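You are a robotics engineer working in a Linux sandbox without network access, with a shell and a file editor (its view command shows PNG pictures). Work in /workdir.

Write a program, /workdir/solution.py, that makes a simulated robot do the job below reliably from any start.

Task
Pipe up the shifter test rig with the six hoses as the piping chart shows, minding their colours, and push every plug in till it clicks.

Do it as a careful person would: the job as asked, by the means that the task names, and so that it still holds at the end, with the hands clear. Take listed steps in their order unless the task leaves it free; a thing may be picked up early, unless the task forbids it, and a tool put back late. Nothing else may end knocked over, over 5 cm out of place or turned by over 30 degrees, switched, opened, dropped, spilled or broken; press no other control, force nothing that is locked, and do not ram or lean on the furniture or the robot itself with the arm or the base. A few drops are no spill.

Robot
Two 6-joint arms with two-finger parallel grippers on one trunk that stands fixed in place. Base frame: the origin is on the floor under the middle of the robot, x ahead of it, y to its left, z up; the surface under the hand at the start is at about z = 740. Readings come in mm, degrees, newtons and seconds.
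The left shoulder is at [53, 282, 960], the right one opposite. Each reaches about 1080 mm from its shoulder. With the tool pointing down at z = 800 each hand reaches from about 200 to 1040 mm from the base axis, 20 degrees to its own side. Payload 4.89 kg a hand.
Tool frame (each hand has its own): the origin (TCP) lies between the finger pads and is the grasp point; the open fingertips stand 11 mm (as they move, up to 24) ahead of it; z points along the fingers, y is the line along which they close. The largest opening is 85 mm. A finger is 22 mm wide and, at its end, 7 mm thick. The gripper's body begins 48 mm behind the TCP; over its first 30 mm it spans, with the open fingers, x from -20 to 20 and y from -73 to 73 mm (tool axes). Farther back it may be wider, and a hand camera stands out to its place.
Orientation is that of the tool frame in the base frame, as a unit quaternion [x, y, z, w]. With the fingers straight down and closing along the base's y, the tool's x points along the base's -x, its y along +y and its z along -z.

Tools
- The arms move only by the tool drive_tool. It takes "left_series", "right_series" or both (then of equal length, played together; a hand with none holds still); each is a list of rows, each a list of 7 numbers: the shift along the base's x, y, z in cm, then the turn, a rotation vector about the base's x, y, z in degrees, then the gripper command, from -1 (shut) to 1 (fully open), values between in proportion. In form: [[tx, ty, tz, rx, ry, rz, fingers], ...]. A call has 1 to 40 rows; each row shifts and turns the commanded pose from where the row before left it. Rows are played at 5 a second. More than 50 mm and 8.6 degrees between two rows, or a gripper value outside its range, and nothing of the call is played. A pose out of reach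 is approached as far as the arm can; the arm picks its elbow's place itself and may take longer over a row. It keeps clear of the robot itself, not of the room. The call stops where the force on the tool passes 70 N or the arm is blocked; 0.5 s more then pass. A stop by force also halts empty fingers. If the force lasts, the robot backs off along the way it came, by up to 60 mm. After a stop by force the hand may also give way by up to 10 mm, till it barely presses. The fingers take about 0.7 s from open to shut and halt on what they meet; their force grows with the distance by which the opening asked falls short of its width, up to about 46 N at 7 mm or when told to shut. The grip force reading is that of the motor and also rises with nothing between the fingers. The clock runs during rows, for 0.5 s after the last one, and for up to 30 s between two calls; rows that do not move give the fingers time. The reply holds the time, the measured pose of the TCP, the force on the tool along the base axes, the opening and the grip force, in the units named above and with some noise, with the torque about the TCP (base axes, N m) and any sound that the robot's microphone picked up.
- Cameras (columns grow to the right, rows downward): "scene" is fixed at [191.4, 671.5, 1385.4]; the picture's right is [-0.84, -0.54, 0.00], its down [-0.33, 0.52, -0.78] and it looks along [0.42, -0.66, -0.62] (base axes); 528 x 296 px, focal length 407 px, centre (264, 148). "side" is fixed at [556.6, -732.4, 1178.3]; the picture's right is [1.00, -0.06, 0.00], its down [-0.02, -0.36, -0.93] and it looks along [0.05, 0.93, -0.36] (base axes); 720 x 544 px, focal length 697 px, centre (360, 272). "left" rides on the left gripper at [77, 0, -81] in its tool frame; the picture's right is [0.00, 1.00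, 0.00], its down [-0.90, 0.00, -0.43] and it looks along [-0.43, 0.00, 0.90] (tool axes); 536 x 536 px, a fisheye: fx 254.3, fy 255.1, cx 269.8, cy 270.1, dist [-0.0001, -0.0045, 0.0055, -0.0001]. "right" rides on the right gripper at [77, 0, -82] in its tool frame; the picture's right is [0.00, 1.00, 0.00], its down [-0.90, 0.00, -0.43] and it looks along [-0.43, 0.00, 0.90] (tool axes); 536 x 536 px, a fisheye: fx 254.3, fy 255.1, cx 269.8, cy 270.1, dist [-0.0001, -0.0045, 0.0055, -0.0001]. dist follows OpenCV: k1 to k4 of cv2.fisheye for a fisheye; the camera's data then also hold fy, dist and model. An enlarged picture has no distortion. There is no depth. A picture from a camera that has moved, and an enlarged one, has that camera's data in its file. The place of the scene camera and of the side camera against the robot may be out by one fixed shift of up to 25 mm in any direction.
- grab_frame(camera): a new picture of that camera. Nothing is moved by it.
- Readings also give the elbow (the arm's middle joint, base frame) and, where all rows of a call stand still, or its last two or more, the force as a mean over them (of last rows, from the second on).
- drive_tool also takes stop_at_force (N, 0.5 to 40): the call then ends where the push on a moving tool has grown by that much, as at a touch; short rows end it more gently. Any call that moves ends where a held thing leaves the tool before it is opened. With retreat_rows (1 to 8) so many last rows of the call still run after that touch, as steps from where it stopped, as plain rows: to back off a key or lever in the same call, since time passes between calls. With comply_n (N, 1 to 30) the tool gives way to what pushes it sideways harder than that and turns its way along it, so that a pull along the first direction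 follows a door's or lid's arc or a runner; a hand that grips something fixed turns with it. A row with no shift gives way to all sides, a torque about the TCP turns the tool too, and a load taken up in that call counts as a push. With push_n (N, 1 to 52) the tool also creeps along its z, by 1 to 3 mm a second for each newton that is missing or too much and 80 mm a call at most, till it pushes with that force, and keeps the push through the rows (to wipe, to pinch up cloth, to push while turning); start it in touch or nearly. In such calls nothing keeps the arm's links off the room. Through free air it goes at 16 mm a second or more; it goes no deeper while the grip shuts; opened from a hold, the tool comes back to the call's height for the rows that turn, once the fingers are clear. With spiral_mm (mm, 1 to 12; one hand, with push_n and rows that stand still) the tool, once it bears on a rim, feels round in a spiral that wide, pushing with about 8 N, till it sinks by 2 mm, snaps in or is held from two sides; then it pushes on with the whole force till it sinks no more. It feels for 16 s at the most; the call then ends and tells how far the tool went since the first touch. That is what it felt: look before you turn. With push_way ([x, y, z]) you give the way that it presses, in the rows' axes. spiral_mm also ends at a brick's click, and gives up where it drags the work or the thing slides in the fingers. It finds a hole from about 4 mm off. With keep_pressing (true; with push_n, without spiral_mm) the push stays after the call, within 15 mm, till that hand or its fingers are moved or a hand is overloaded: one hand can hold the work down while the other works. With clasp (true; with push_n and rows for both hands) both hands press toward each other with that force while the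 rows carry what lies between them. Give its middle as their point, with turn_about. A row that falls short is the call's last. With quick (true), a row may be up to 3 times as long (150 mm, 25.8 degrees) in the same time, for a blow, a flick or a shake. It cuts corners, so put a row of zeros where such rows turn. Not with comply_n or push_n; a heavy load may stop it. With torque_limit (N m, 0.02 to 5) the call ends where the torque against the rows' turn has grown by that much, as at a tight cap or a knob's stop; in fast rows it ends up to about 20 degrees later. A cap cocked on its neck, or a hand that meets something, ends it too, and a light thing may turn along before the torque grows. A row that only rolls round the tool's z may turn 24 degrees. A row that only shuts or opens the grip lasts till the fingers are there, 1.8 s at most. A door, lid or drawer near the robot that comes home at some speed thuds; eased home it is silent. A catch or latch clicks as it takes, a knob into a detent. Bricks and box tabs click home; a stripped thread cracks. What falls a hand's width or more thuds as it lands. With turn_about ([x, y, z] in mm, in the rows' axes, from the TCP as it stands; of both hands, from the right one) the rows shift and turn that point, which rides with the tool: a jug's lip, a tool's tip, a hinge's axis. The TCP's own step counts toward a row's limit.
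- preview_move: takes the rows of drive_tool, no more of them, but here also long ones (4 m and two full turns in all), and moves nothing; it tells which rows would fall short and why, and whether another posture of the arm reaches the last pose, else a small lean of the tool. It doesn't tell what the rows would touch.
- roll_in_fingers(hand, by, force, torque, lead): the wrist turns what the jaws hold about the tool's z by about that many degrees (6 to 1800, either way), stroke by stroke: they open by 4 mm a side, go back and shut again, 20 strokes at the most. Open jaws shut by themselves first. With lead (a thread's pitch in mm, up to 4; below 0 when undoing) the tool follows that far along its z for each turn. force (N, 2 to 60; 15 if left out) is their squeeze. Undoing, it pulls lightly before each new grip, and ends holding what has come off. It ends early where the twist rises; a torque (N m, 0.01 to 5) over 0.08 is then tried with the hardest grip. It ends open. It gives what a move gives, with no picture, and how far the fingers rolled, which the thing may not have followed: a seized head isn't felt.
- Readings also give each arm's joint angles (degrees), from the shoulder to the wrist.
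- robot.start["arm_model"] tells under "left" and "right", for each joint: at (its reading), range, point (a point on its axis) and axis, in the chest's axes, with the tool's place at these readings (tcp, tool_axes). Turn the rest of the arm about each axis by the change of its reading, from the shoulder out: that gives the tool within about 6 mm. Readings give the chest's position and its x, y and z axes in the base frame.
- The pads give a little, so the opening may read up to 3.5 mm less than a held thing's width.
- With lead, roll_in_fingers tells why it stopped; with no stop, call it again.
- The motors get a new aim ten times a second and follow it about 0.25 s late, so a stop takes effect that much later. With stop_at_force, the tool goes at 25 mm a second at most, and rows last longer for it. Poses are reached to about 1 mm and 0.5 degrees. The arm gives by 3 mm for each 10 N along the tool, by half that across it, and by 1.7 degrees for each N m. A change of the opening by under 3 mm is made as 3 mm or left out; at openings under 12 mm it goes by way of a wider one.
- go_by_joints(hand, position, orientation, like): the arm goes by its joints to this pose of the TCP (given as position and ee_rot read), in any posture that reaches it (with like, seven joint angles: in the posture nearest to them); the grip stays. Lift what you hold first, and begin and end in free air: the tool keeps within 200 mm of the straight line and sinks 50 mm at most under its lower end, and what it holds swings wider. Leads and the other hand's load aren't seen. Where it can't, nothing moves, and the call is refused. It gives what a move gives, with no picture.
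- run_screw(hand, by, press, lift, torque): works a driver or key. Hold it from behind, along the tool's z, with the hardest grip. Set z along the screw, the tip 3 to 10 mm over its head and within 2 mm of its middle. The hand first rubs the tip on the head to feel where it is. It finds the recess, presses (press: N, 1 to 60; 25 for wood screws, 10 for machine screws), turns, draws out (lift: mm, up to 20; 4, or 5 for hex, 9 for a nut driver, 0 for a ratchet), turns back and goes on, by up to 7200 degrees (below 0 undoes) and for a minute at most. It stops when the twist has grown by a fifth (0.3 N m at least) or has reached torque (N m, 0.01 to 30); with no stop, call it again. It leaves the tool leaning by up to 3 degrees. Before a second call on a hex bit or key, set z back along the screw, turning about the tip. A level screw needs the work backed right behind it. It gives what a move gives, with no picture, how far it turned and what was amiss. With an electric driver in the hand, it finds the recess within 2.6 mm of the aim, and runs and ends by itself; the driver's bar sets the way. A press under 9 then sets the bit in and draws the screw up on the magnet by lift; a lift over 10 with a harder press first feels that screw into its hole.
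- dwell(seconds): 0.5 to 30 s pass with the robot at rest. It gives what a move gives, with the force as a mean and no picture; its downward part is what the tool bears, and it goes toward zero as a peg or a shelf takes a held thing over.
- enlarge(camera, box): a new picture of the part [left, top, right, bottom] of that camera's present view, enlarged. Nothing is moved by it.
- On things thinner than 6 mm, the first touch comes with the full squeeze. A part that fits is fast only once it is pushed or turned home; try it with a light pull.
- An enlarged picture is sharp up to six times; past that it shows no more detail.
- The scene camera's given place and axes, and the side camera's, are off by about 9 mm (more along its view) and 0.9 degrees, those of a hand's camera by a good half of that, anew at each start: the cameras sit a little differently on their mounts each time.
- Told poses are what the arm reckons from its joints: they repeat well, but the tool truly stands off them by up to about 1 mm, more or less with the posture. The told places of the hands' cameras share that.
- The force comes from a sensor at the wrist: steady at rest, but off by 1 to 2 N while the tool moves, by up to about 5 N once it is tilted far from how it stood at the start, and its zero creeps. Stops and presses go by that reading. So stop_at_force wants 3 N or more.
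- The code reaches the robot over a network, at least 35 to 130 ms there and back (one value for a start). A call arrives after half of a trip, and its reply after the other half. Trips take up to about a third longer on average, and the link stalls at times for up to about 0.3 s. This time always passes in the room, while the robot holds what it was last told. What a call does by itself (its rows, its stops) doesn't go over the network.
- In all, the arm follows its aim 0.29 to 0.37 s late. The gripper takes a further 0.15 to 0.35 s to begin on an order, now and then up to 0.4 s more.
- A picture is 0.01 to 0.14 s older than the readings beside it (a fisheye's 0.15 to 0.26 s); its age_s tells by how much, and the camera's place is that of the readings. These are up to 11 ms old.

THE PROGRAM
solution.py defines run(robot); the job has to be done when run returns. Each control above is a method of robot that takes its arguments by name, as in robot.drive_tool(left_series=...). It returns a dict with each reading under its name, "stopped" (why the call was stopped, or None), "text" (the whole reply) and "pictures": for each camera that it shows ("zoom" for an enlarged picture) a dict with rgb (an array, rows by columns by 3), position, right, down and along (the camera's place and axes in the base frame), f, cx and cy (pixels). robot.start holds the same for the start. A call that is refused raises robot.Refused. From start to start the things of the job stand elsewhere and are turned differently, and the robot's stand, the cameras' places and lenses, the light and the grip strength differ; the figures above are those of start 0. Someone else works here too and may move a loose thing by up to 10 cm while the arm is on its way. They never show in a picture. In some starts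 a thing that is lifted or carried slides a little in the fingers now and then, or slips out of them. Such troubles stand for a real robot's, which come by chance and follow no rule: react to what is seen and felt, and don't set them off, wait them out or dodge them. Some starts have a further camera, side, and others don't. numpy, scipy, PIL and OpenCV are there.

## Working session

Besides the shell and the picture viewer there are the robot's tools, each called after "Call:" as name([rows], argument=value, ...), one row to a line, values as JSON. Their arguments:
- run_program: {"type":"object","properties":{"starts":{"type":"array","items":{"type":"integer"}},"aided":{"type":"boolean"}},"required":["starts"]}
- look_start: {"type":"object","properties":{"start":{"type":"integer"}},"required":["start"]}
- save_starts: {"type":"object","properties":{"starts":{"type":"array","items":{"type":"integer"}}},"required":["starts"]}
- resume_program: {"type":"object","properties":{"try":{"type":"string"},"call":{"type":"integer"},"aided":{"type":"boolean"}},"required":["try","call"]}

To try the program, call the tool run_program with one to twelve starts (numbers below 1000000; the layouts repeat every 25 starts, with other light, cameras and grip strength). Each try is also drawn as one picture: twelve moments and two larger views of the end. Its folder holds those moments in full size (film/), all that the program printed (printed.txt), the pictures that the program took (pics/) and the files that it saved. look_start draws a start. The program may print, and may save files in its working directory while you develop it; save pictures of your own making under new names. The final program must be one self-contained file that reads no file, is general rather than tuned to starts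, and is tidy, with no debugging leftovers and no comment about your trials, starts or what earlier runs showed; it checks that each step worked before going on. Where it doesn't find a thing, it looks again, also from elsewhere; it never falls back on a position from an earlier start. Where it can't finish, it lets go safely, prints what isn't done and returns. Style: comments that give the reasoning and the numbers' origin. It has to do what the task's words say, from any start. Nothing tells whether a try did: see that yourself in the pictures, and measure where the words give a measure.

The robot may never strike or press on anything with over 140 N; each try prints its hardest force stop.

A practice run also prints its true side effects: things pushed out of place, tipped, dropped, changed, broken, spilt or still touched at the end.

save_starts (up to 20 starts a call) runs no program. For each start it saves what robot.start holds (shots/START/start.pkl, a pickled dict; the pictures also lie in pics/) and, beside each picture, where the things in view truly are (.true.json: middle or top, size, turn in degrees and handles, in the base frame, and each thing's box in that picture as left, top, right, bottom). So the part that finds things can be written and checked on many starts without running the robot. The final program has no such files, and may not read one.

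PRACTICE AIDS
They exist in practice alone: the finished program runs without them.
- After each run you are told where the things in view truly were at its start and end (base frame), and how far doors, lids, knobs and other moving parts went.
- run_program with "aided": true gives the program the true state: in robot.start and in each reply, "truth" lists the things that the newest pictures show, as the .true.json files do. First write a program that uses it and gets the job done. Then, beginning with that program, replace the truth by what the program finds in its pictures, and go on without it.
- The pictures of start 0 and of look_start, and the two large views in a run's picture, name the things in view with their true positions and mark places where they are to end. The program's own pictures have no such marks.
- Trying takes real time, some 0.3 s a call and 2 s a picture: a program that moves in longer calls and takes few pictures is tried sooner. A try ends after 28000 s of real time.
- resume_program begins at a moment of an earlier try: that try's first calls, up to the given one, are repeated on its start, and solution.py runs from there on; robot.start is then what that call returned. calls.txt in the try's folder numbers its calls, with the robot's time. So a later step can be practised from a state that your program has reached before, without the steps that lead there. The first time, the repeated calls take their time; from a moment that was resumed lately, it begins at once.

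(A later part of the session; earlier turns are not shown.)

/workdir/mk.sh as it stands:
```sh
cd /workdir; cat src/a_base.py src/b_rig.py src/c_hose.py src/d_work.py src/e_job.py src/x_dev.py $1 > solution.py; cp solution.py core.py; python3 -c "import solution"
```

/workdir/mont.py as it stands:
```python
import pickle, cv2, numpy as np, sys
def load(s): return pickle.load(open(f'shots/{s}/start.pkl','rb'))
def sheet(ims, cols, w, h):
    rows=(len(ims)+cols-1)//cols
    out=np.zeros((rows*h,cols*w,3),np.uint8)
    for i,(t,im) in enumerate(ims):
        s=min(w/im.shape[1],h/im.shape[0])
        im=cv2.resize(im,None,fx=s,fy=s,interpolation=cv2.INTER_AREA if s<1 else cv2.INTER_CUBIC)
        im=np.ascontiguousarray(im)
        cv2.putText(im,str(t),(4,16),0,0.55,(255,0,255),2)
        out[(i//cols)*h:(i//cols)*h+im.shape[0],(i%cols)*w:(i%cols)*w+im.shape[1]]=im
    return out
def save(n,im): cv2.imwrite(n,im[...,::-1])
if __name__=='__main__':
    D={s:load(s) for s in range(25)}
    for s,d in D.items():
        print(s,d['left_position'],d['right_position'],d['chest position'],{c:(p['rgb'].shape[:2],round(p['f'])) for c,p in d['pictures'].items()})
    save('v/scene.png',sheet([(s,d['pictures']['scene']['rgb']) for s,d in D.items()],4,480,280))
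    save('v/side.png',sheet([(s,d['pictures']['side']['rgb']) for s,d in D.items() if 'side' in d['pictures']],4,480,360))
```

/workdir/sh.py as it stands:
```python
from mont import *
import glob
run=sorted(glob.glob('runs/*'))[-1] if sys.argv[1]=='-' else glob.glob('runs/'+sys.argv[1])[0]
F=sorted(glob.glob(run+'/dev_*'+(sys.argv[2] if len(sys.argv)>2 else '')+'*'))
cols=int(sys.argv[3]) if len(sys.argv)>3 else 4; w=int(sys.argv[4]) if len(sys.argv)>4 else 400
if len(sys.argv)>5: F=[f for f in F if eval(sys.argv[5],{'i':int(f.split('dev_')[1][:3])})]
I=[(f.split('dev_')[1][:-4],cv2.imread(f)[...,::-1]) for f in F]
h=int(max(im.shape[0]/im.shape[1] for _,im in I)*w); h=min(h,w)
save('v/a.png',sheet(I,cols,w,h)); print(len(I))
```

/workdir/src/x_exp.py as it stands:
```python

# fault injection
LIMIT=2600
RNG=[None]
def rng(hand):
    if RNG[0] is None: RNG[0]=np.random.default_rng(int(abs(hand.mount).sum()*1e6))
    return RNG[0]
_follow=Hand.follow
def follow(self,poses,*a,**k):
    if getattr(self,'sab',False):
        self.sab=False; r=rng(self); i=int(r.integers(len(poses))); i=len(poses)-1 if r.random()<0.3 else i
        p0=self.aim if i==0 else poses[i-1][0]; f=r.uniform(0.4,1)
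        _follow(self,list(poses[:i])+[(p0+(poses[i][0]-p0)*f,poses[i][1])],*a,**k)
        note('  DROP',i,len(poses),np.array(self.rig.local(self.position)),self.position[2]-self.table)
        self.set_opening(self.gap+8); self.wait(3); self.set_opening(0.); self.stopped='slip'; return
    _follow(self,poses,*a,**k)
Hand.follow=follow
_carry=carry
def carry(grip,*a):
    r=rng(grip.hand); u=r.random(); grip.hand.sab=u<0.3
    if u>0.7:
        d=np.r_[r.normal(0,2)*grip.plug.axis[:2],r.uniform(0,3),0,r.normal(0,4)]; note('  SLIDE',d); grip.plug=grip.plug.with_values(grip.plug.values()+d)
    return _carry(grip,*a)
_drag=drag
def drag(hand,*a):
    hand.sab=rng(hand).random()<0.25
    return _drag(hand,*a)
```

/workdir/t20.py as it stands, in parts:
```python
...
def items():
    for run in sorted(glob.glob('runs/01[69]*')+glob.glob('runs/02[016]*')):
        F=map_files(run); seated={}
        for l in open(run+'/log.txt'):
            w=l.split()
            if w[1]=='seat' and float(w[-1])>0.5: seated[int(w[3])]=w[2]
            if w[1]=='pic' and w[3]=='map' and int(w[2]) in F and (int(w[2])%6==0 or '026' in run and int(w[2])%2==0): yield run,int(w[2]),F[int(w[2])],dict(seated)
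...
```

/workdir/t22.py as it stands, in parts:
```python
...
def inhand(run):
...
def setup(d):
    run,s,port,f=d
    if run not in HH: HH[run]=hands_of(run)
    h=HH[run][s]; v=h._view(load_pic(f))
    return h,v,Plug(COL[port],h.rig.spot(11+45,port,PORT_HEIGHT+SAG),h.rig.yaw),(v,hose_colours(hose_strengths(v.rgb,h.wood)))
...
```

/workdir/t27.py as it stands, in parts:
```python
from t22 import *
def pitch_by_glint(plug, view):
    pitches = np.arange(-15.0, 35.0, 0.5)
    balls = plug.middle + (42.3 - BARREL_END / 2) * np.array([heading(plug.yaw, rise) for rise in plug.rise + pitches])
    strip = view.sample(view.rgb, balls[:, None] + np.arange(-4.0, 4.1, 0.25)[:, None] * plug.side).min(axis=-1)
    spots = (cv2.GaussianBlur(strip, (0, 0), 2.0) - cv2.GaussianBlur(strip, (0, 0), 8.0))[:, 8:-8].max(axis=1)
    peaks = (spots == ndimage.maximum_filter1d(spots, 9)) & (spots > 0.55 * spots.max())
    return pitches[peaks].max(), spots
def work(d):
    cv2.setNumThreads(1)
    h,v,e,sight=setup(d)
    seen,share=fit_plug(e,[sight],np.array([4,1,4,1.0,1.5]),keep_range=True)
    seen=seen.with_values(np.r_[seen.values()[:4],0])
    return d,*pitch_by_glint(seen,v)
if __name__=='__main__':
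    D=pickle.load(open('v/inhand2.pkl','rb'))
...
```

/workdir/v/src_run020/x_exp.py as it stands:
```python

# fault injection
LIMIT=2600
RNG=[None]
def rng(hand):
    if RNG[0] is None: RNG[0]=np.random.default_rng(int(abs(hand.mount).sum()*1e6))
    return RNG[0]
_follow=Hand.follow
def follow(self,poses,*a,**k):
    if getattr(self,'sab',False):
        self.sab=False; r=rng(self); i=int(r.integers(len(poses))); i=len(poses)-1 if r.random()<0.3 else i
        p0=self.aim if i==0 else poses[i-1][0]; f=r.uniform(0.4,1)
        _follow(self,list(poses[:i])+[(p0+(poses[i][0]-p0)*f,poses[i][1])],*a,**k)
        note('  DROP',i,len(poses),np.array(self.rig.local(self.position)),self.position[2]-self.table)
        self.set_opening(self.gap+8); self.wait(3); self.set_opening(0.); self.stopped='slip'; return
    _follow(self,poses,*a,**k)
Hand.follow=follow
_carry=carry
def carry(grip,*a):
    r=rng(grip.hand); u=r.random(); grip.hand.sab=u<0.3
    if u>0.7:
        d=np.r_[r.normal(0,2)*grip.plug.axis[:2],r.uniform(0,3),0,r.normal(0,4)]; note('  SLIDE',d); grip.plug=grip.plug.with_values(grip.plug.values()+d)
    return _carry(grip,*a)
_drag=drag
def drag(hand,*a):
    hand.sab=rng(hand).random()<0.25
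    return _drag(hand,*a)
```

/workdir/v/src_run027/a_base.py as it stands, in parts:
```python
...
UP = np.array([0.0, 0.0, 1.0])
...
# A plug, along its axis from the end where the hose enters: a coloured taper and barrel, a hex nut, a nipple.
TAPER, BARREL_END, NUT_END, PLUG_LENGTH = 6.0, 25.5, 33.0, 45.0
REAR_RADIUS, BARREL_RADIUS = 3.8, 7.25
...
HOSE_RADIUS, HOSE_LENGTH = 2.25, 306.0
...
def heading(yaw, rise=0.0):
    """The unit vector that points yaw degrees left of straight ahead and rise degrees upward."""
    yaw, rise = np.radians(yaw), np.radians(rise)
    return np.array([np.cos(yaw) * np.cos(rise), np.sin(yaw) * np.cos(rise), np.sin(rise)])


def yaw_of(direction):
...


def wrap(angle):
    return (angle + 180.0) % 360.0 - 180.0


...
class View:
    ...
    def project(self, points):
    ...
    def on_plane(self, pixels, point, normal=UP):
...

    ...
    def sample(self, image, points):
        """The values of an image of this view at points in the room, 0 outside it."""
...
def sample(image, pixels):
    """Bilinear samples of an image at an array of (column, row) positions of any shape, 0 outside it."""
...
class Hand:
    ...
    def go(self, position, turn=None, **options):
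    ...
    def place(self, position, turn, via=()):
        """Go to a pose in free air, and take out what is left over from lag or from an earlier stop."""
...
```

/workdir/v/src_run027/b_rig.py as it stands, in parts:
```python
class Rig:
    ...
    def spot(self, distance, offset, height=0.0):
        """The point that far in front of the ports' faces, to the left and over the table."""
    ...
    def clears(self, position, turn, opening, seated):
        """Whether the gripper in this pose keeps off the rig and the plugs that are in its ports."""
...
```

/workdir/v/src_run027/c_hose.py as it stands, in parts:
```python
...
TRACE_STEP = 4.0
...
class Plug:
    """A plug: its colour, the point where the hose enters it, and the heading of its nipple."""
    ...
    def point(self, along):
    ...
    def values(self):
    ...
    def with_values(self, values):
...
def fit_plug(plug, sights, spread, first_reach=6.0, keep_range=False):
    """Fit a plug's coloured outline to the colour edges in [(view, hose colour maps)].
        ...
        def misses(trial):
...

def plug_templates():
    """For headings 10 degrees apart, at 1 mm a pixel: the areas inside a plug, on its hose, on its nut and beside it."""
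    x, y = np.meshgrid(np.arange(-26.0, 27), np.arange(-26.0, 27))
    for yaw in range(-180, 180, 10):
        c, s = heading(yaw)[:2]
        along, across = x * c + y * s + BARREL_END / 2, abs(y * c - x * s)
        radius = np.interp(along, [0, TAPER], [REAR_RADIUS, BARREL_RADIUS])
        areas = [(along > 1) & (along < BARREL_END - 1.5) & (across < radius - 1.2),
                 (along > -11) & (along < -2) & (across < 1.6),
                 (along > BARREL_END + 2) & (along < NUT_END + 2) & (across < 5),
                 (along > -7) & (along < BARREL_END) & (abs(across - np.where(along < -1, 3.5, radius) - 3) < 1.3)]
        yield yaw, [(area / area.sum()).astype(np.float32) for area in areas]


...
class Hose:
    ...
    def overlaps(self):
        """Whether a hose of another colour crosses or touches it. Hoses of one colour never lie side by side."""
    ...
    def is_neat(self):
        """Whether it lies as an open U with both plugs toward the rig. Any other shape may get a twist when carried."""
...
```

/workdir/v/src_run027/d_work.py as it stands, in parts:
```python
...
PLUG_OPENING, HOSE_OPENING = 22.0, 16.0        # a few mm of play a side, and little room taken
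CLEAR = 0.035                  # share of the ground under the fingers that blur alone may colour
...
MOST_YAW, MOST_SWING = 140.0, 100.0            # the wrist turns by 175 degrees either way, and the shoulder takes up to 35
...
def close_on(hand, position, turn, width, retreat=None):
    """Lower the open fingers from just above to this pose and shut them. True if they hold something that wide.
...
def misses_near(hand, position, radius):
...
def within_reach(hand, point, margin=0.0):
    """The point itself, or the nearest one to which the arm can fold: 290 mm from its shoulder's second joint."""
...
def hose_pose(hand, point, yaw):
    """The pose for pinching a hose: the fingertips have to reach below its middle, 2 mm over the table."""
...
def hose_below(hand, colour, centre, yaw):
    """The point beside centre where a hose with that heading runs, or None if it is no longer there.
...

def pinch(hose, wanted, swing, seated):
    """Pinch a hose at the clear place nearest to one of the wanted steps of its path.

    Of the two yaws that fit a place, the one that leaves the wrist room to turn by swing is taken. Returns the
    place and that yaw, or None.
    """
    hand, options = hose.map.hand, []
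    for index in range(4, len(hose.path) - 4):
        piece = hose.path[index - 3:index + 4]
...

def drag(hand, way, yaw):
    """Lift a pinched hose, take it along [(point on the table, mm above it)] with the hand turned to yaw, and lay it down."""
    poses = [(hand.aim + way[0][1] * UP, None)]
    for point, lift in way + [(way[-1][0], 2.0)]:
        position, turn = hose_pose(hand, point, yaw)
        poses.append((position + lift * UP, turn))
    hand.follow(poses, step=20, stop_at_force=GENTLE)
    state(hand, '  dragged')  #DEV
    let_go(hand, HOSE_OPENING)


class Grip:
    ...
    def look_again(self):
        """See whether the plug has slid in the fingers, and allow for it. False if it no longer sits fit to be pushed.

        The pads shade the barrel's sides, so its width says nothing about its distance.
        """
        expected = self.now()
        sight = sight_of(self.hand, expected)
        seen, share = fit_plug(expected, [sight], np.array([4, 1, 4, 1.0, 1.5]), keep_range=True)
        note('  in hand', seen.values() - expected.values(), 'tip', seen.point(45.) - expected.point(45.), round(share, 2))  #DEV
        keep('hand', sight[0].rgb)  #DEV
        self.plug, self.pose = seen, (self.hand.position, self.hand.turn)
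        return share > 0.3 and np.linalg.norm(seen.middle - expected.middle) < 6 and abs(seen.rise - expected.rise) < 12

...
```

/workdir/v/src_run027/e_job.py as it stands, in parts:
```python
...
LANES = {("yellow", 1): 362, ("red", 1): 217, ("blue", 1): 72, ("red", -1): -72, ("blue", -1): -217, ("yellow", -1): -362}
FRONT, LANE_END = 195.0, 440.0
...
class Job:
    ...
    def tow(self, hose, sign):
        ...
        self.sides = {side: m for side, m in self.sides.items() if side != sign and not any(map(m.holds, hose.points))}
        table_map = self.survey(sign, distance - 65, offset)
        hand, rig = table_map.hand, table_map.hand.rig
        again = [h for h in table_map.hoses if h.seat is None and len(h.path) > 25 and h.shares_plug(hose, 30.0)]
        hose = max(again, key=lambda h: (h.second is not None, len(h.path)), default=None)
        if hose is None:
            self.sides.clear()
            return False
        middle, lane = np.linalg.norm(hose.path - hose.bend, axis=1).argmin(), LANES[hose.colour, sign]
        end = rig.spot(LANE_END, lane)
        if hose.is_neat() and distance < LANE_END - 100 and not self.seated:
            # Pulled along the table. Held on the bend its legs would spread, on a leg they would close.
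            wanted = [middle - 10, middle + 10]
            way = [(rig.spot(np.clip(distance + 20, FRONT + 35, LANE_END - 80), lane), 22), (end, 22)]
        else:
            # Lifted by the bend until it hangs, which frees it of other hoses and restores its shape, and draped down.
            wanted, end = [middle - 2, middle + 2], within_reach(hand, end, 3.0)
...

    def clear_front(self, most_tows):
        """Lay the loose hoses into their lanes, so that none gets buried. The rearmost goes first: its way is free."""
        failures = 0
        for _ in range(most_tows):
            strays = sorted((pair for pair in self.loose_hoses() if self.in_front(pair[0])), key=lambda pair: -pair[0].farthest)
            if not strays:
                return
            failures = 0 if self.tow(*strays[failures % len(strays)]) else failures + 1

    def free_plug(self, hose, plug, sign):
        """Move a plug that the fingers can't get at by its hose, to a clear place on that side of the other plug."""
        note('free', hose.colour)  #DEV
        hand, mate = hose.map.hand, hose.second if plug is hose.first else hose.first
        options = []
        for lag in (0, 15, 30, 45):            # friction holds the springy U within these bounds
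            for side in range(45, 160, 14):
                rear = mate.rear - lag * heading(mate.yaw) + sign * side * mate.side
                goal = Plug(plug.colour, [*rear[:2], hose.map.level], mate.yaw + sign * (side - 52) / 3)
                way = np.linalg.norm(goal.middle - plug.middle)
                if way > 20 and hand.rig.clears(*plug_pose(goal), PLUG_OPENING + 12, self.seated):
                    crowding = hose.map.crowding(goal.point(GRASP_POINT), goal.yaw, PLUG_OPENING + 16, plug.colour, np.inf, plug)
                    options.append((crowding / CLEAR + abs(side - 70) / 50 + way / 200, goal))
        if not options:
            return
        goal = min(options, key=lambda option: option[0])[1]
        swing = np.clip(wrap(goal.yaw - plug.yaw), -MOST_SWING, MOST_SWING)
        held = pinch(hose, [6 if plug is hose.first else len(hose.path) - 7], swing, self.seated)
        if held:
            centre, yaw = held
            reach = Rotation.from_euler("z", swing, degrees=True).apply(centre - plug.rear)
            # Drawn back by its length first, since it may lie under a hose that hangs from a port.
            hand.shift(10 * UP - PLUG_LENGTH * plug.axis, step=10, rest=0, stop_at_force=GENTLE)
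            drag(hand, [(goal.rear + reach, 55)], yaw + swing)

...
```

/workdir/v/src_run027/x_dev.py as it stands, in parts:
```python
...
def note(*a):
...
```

```bash
cd /workdir && python3 sh.py 027_start140 map 4 480 'i in (7,8,10,40,42,43,44,45,46,47,49,50,51,52)'; awk '$1>=165 && $1<=212 || $1>=831 && $1<=1110' runs/027_start140/log.txt | grep -v "hoses\|pic" | cut -c1-170
```

```text
14
 165 tow blue -1
 171   high True
 171   pinch blue at 27 wanted [np.int64(36), np.int64(40)] of 77 cost 0.6 yaw -15.5
 176   below 0.5 0.67
 182   lowered [ 521.  -103.8  764.3] aim-err [0.4 0.2 0.2] F [-0.8  0.   0.2] gap 15.6  
 183   shut [ 521.1 -103.8  764.4] aim-err [0.3 0.2 0.1] F [-0.6 -0.1  0.3] gap 4.4  
 206   dragged [ 326.2 -195.4  769.3] aim-err [0. 0. 0.] F [ 1.7 -0.4  6.1] gap 4.4 stopped in row 31 (right hand): the force on the tool changed by as much as was asked;
 831   seat red 196 [ 1.1  0.4 -0.  -0.7 -0. ] 1.0
 831 connect red 146 196 empty []
 831 checkpoint {21: 'blue', 106: 'blue', 66: 'yellow', 256: 'yellow', 146: 'red', 196: 'red'}
 831 connect blue -21 -106 empty [-21, -106]
 843 tow blue -1
 849   high False
 849   pinch blue at 37 wanted [np.int64(36), np.int64(40)] of 42 cost 2.9 yaw 20.2
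 856   below -0.5 0.86
 860   lowered [ 306.8 -191.1  769. ] aim-err [0. 0. 0.] F [-0.1 -0.3  2.2] gap 16.1 stopped in row 6 (right hand): the force on the tool changed by as much as was asked;
 862 connect blue -21 -106 empty [-21, -106]
 865   can take blue [ 239.4 -187.8] 0.0 1.579 True
 865 free blue
 865   pinch blue at 27 wanted [6] of 77 cost 1.4 yaw -10.0
 873   below 1.5 0.68
 878   lowered [ 341.8 -182.2  764.3] aim-err [ 0.7 -0.3  0.2] F [ 0.1 -0.   0.9] gap 16.1  
 880   shut [ 341.9 -182.2  764.3] aim-err [ 0.6 -0.3  0.2] F [ 0.1 -0.2  0.7] gap 3.5  
 891   dragged [298.7 -99.6 768.6] aim-err [0. 0. 0.] F [-1.5 -0.7  7.3] gap 3.5 stopped in row 13 (right hand): the force on the tool changed by as much as was asked; th
 894 connect blue -21 -106 empty [-21, -106]
 897 tow blue -1
 901   high True
 901   pinch blue at 43 wanted [np.int64(37), np.int64(41)] of 78 cost 0.1 yaw 4.0
 908   below 0.0 0.63
 913   lowered [ 273.9 -100.2  764.7] aim-err [ 0.4 -0.6 -0.2] F [-0.2 -0.3  1. ] gap 16.1  
 914   shut [ 273.9 -100.2  764.7] aim-err [ 0.4 -0.6 -0.2] F [ 0.  -0.3  1.3] gap 3.5  
 942   dragged [ 308.4 -213.9  766.7] aim-err [ 1.  -0.  -0.2] F [0.1 0.3 0.9] gap 3.5  
 944 connect blue -21 -106 empty [-21, -106]
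 947   can take blue [ 255.3 -162.8] 20.0 2.010 True
 947 free blue
 947   pinch blue at 20 wanted [6] of 76 cost 1.0 yaw 11.0
 955   below 0.0 0.65
 960   lowered [ 358.8 -200.6  764.2] aim-err [0. 0. 0.] F [-0.8 -0.1  2.1] gap 16.1 stopped in row 7 (right hand): the force on the tool changed by as much as was asked;
 962   shut [ 358.8 -200.6  764.2] aim-err [0. 0. 0.] F [-0.7  0.2  0.8] gap 3.3  
 972   dragged [ 286.2 -183.   766.9] aim-err [-0.   0.3 -0.4] F [-0.  -0.5  0.7] gap 3.3  
 975 connect blue -21 -106 empty [-21, -106]
 984 tow blue -1
 990   high False
 990   pinch blue at 44 wanted [np.int64(36), np.int64(40)] of 77 cost 0.3 yaw 26.7
 997   below -0.5 0.71
1002   lowered [ 240.2 -197.   764.7] aim-err [ 0.1  0.1 -0.2] F [-0.4  0.2  0.6] gap 16.1  
1004   shut [ 240.2 -197.   764.7] aim-err [ 0.1  0.1 -0.2] F [-0.4  0.2  0.6] gap 4.0  
1032   dragged [ 315.7 -209.9  766.2] aim-err [0.4 0.4 0.3] F [-0.7 -0.2  0.8] gap 4.0  
1034 connect blue -21 -106 empty [-21, -106]
1038   can take blue [ 251.3 -163.8] 20.0 1.656 True
1038 free blue
1038   pinch blue at 53 wanted [69] of 76 cost 1.1 yaw 6.5
1045   below -0.5 0.65
1051   lowered [ 357.4 -201.4  764.5] aim-err [-0.2 -0.   0. ] F [-0.1 -0.   1.2] gap 15.6  
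1052   shut [ 357.4 -201.4  764.5] aim-err [-0.2 -0.   0. ] F [-0.2 -0.   1.3] gap 3.5  
1063   dragged [ 306.9 -160.2  766.3] aim-err [-0.5 -0.2  0.2] F [-0.4  0.4  0.7] gap 3.5  
1065 connect blue -21 -106 empty [-21, -106]
1069   can take blue [ 299.4 -167.9] 0.0 1.154 True
1069 free blue
1069   pinch blue at 13 wanted [6] of 71 cost 0.6 yaw -6.0
1077   below 0.5 0.66
1082   lowered [ 337.2 -166.9  764.9] aim-err [ 0.5 -0.4 -0.4] F [-0.1 -0.1  1.1] gap 15.6  
1084   shut [ 337.2 -166.9  764.9] aim-err [ 0.5 -0.4 -0.4] F [-0.2 -0.2  1.1] gap 3.5  
1095   dragged [340.4 -90.1 766.3] aim-err [ 0.8 -0.6  0.2] F [-1.   0.3  0.9] gap 3.5  
1098 connect blue -21 -106 empty [-21, -106]
1101   can take blue [296.5 -88.9] 0.0 0.000 True
1110   plug [412.1 -91.7   6.4] 2.0 rise -4.7 share 0.9
```

View /workdir/v/a.png

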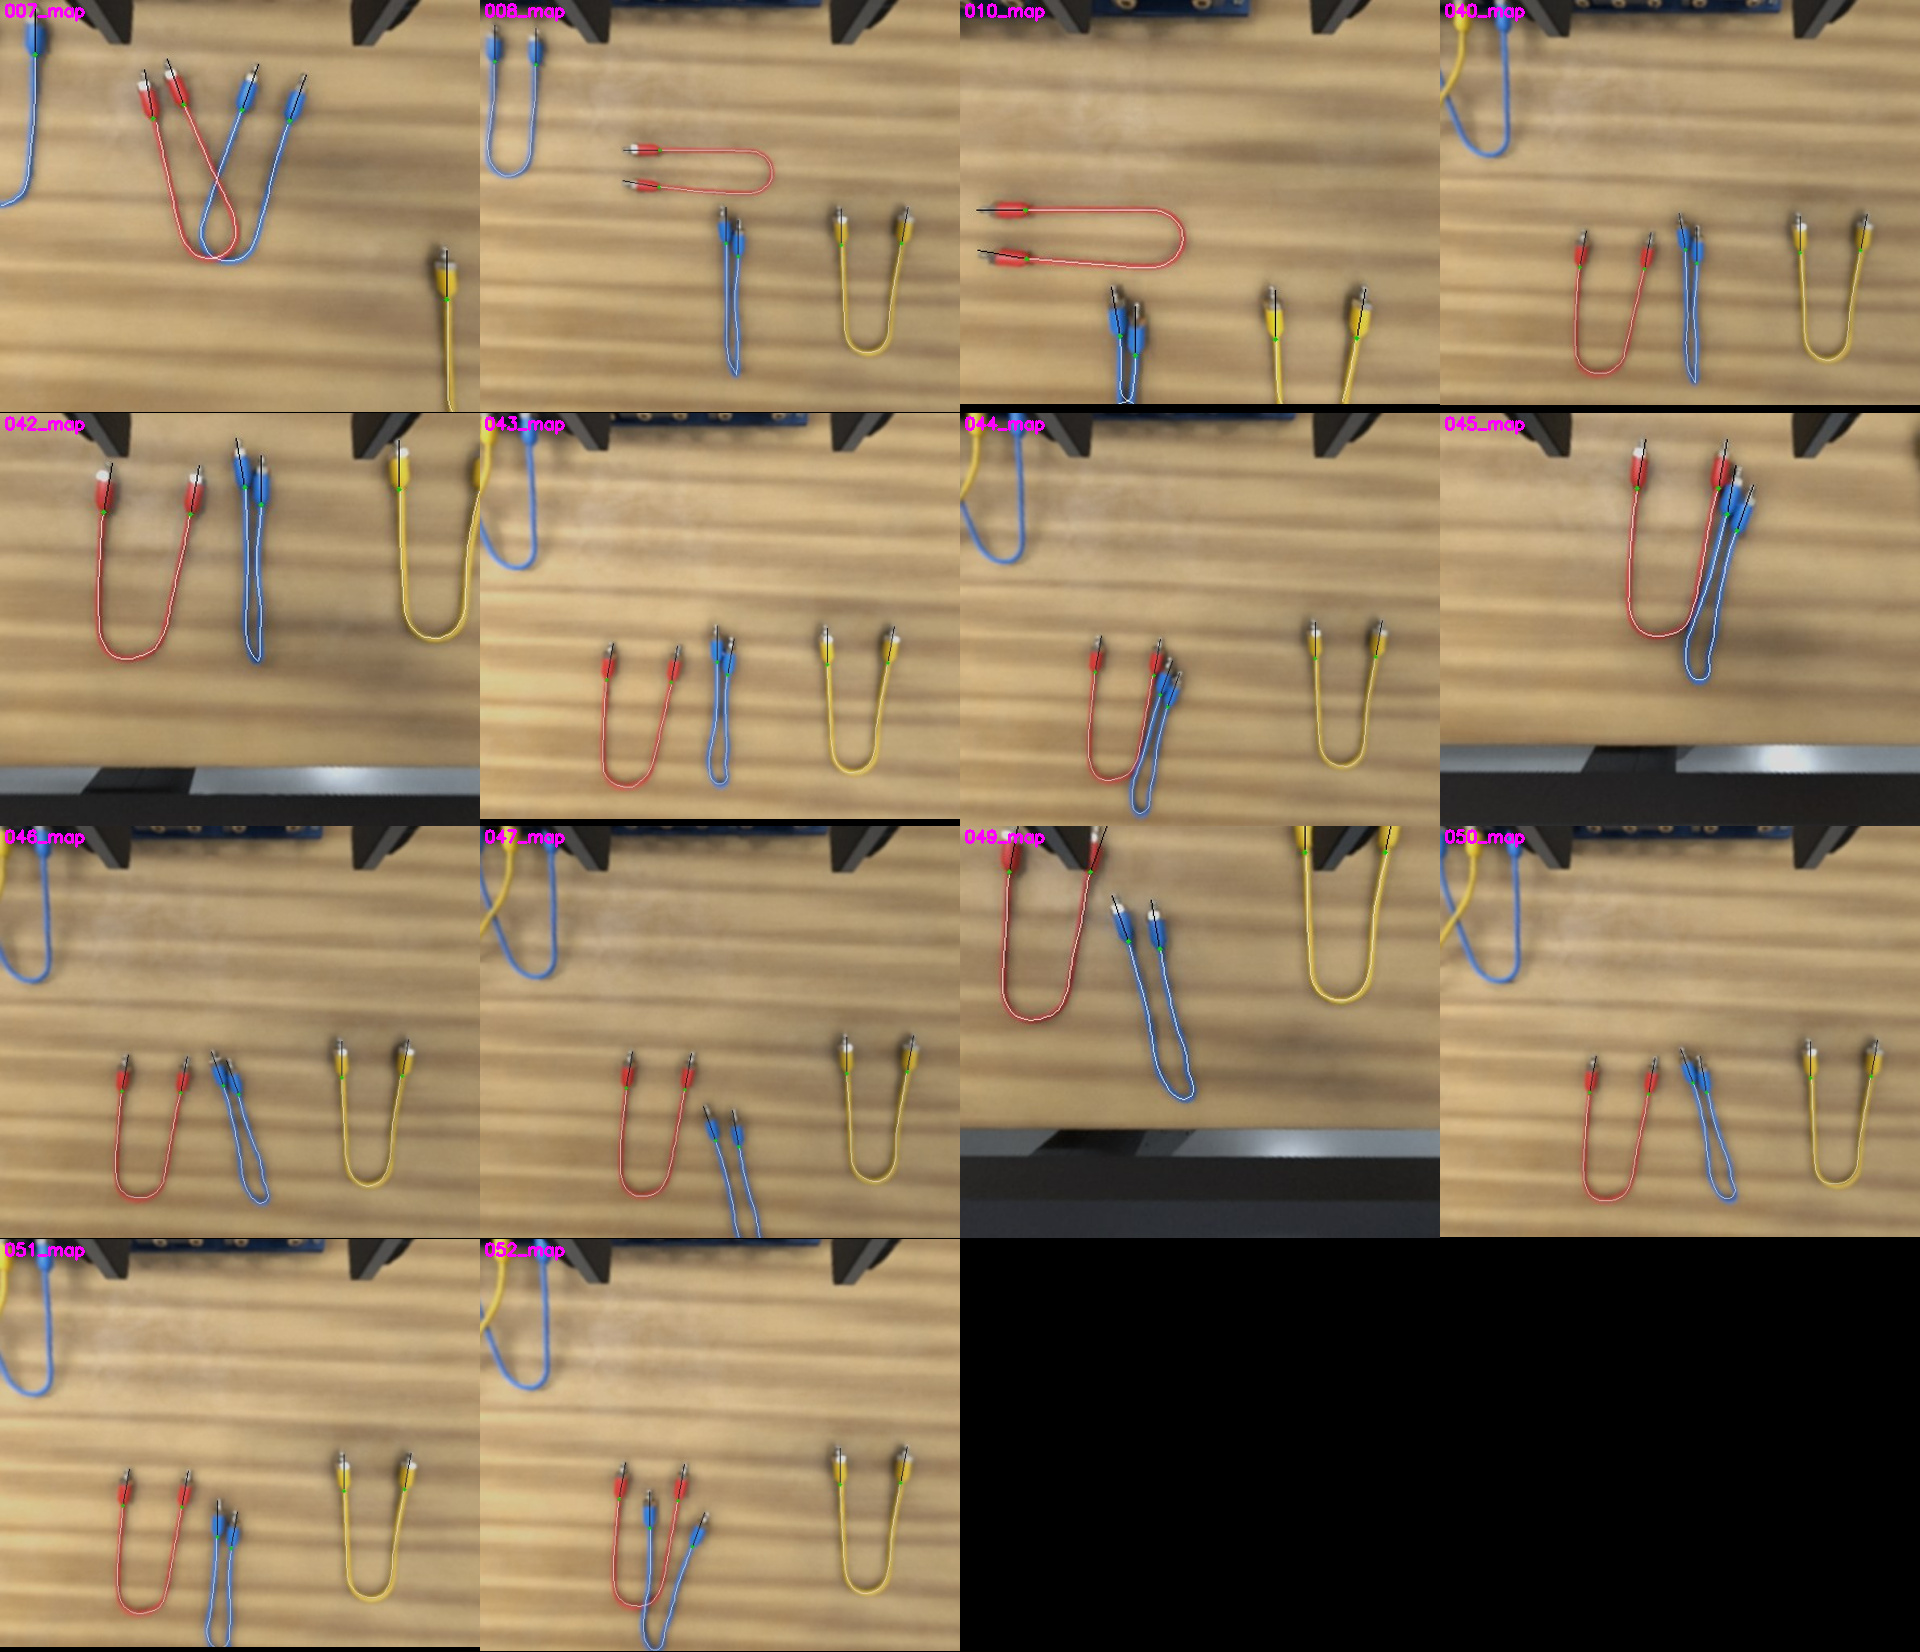

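```bash
cd /workdir && python3 - <<'P'
s=open('src/c_hose.py').read()
s=s.replace('''def plug_templates():''','''def pitch_by_glint(plug, view):
    """By how much a plug's nose is higher than given, which its coloured outline hardly shows from behind.

    The ball that ends the nipple always has a glint. A raised nipple shows more of them; the ball's is the last.
    """
    pitches = np.arange(-15.0, 35.0, 0.5)
    balls = plug.middle + (NIPPLE_BALL - BARREL_END / 2) * np.array([heading(plug.yaw, plug.rise + p) for p in pitches])
    strip = view.sample(view.rgb, balls[:, None] + np.arange(-4.0, 4.1, 0.25)[:, None] * plug.side).min(axis=-1)
    spots = (cv2.GaussianBlur(strip, (0, 0), 2.0) - cv2.GaussianBlur(strip, (0, 0), 8.0))[:, 8:-8].max(axis=1)
    glints = (spots == ndimage.maximum_filter1d(spots, 9)) & (spots > max(0.7 * spots.max(), 60.0))       # brass stays under 60
    return pitches[glints].max() if glints.any() else 0.0


def plug_templates():''')
open('src/c_hose.py','w').write(s)
s=open('src/a_base.py').read()
s=s.replace("TAPER, BARREL_END, NUT_END, PLUG_LENGTH = 6.0, 25.5, 33.0, 45.0","TAPER, BARREL_END, NUT_END, NIPPLE_BALL, PLUG_LENGTH = 6.0, 25.5, 33.0, 42.5, 45.0")
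open('src/a_base.py','w').write(s)

s=open('src/d_work.py').read()
s=s.replace('''        seen, share = fit_plug(expected, [sight], np.array([4, 1, 4, 1.0, 1.5]), keep_range=True)
''','''        seen, share = fit_plug(expected, [sight], np.array([4, 1, 4, 1.0, 1.0]), keep_range=True)
        seen = Plug.with_values(seen, seen.values() + [0, 0, 0, 0, pitch_by_glint(seen, sight[0])])
'''.replace("Plug.with_values(seen, ","seen.with_values("))
a=s.index("def pinch("); b=s.index("def drag(")
s=s[:a]+'''def pinch(hose, wanted, swing, seated, leeway=60.0):
    """Pinch a hose at the clear place nearest to one of the wanted steps of its path.

    A place leeway mm off counts as badly as one that is barely clear. Of the two yaws that fit a place, the one
    that leaves the wrist room to turn by swing is taken. Returns the place and that yaw, or None.
    """
    hand, options = hose.map.hand, []
    for index in range(4, len(hose.path) - 4):
        piece = hose.path[index - 3:index + 4]
        centre = hose.map.view.on_plane(hose.map.view.project(piece.mean(axis=0)), (hand.table + HOSE_RADIUS) * UP)
        yaw = (wrap(2 * yaw_of(piece[-1] - piece[0]) + swing) - swing) / 2
        reached = np.linalg.norm(within_reach(hand, centre) - centre) < 2.0
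        if reached and hand.rig.clears(*hose_pose(hand, centre, yaw), HOSE_OPENING, seated):
            cost = abs(index - np.array(wanted)).min() * TRACE_STEP / leeway + misses_near(hand, centre, 18.0)
            for aside in (0.0, -3.5, 3.5):     # the fingers' play may be spent on keeping off a neighbour
                shift = aside * heading(yaw + 90)
                crowding = hose.map.crowding(piece.mean(axis=0) + shift, yaw, HOSE_OPENING, hose.colour, HOSE_RADIUS + 1 + abs(aside))
                options.append((cost + crowding / CLEAR + abs(aside) / 10, index, centre, yaw, shift))
    if not options:
        return None
    _, index, centre, yaw, shift = min(options, key=lambda option: option[0])
    note('  pinch', hose.colour, 'at', index, 'wanted', [int(w) for w in wanted], 'of', len(hose.path), 'cost', round(_, 2), 'yaw', yaw, shift)  #DEV
    position, turn = hose_pose(hand, centre, yaw)
    hand.opening = HOSE_OPENING
    hand.place(position + 60 * UP, turn, via=[(position + 110 * UP, turn)])
    centre = hose_below(hand, hose.colour, centre, yaw)
    if centre is None:
        hand.misses.append(position)
        return None
    position, turn = hose_pose(hand, centre + shift, yaw)
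    hand.go(position + 45 * UP, rest=0)
    return (centre, yaw) if close_on(hand, position, turn, 2 * HOSE_RADIUS) else None


'''+s[b:]
open('src/d_work.py','w').write(s)

s=open('src/e_job.py').read()
a=s.index("        middle, lane = np.linalg.norm(hose.path - hose.bend"); b=s.index("    def clear_front")
s=s[:a]+'''        # A neat hose is held 10 steps beside its bend: on the bend its legs would spread, farther off they would close.
        middle, room = np.linalg.norm(hose.path - hose.bend, axis=1).argmin(), distance < LANE_END - 100
        beside = 10 if room and hose.is_neat() and not self.seated else 2
        swing = np.clip(wrap(rig.yaw - hose.yaw), -MOST_SWING, MOST_SWING)
        held = pinch(hose, [middle - beside, middle + beside], swing, self.seated)
        if held is None:
            return False
        (centre, yaw), lane = held, LANES[hose.colour, sign]
        end = rig.spot(LANE_END, lane)
        if room and np.linalg.norm(centre - hose.bend) > 20:
            # Held by a leg, it is pulled along the table, since it would kink if it hung.
            way = [(rig.spot(np.clip(distance + 20, FRONT + 35, LANE_END - 80), lane), 22), (end, 22)]
        else:
            # Lifted until it hangs, which frees it of other hoses and restores its shape, and draped down.
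            end = within_reach(hand, end, 3.0)
            way = [(end + 150 * rig.inward, 190), (end + 50 * rig.inward, 95), (end, 22)]
            note('  high', hose.overlaps())  #DEV
        reach = Rotation.from_euler("z", swing, degrees=True).apply(centre - hose.bend)
        drag(hand, [(point + reach, lift) for point, lift in way], yaw + swing)
        return True

'''+s[b:]
s=s.replace("held = pinch(hose, [6 if plug is hose.first else len(hose.path) - 7], swing, self.seated)","held = pinch(hose, [6 if plug is hose.first else len(hose.path) - 7], swing, self.seated, leeway=20.0)")
open('src/e_job.py','w').write(s)
P
sh mk.sh && cat > t28.py <<'P'
from t22 import *
def work(d):
    cv2.setNumThreads(1)
    h,v,e,sight=setup(d)
    seen,share=fit_plug(e,[sight],np.array([4,1,4,1.0,1.0]),keep_range=True)
    p=pitch_by_glint(seen,v); s2=seen.with_values(seen.values()+[0,0,0,0,p])
    return d,s2.rise,share,s2.point(45.)-e.point(45.),seen.point(45.)-e.point(45.)
if __name__=='__main__':
    D=[d for run in sorted(glob.glob('runs/016*')+glob.glob('runs/017*')+glob.glob('runs/027*')+glob.glob('runs/02[01]*')) for d in inhand(run)]
    with mp.Pool(2) as p: R=p.map(work,D,chunksize=6)
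    by={}
    for d,p,s,*_ in R: by.setdefault((d[0][5:]),[]).append('%.0f'%(p))
    for k,v in by.items(): print(k,*v)
    for j in (3,4):
        A=np.array([r[j] for r in R if '027' in r[0][0] and r[1]<12]); print(A.mean(0).round(2),A.std(0).round(2),abs(A).max(0).round(1))
P
python3 t28.py
```

```text
016_start10 4 5 -0 -1 3 -1 -1 0 -1 -0 -0 -0
016_start18 -0 1 -0 1 1 0 -1 2 -1 0 -0 0
016_start5 5 -1 0 2 1 2 -1 -1 -0 0 -1 -1
016_start7 5 0 -1 1 -1 2 -0 1 -0 1 6
016_start8 5 6 -1 -0 4 2 -1 0 -1 1 -0 2
016_start9 -0 2 1 3 -0 8 -0 0 -1 1 -0 1
017_start8 -1 -1 0 8 -1 -0 1 -0 -0 -0 -0
020_start11 -1 1 1 -1 -3 1 -1 0 5 -1 -1
020_start17 1 -1 -0 -1 0 1 -3 0 -0
020_start2 -0 -1 -0 1 -1 -5 -2 2 4 -2 1 -4
020_start20 -0 -1 1 -0 -1 -3 4 0 0 2 6
020_start21 -1 -1 -0 1 -1 -1 2 -4 -1 2
020_start24 -1 -4 1 -0 -0 -1 -2 3 -1 -1 1
020_start4 -2 1 5 1 -0 0 -0 -1 -0 2 -2
020_start6 -1 2 -3 -1 -1 -1 -5 1 -1 0
021_start26 0 0 -1 -5 7 -1 -1 15 -0 1 2
021_start27 0 1 23 11 1 1 0 4 1 1 -1 1 0 -2 -0 -3 0 2 -6
021_start28 -1 4 1 3 -0 -1 -1 4 3 0 13 3
021_start29 4 -0 -1 0 -2 1 2 0 4 0
021_start38 -2 -1 -0 1 -4 1 -0 -0 -0 3 -0 1
021_start41 -2 1 -1 2 0 3 2 -0 -1 -0 -1 -0
021_start46 2 -1 -1 0 -7 1 -4 -2 -4 -0 3
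021_start49 -3 -0 -1 1 0 0 4 3 -3
027_start114 0 -1 0 0 -0 0 -1 0 -0 -1 -1 -1
027_start129 -0 -1 -0 -0 -0 1 -1 0 -1 1 0 1
027_start139 -1 1 0 0 0 0 -0 -0 -0 -0 -1 2
027_start140 -1 -1 -0 2 22 3 3 -0 -2 0 1 -1 -1
027_start163 0 1 0 3 -0 3 -0 -0 -1 3 -0 1
027_start174 -1 -0 -0 0 -0 -0 1 1 0 1 -1 -0
027_start23 -1 -1 -1 1 -0 -0 0 -0 -0 0 0 1
027_start27 1 6 -0 1 -0 1 -1 1 -0 1 0 3
[0.1  0.02 0.22] [0.52 1.22 0.68] [1.5 3.9 3.1]
[ 0.1   0.02 -0.03] [0.52 1.22 0.42] [1.5 3.9 1.2]
```

```bash
cd /workdir && sh mk.sh src/x_exp.py
```

```text
(no output)
```

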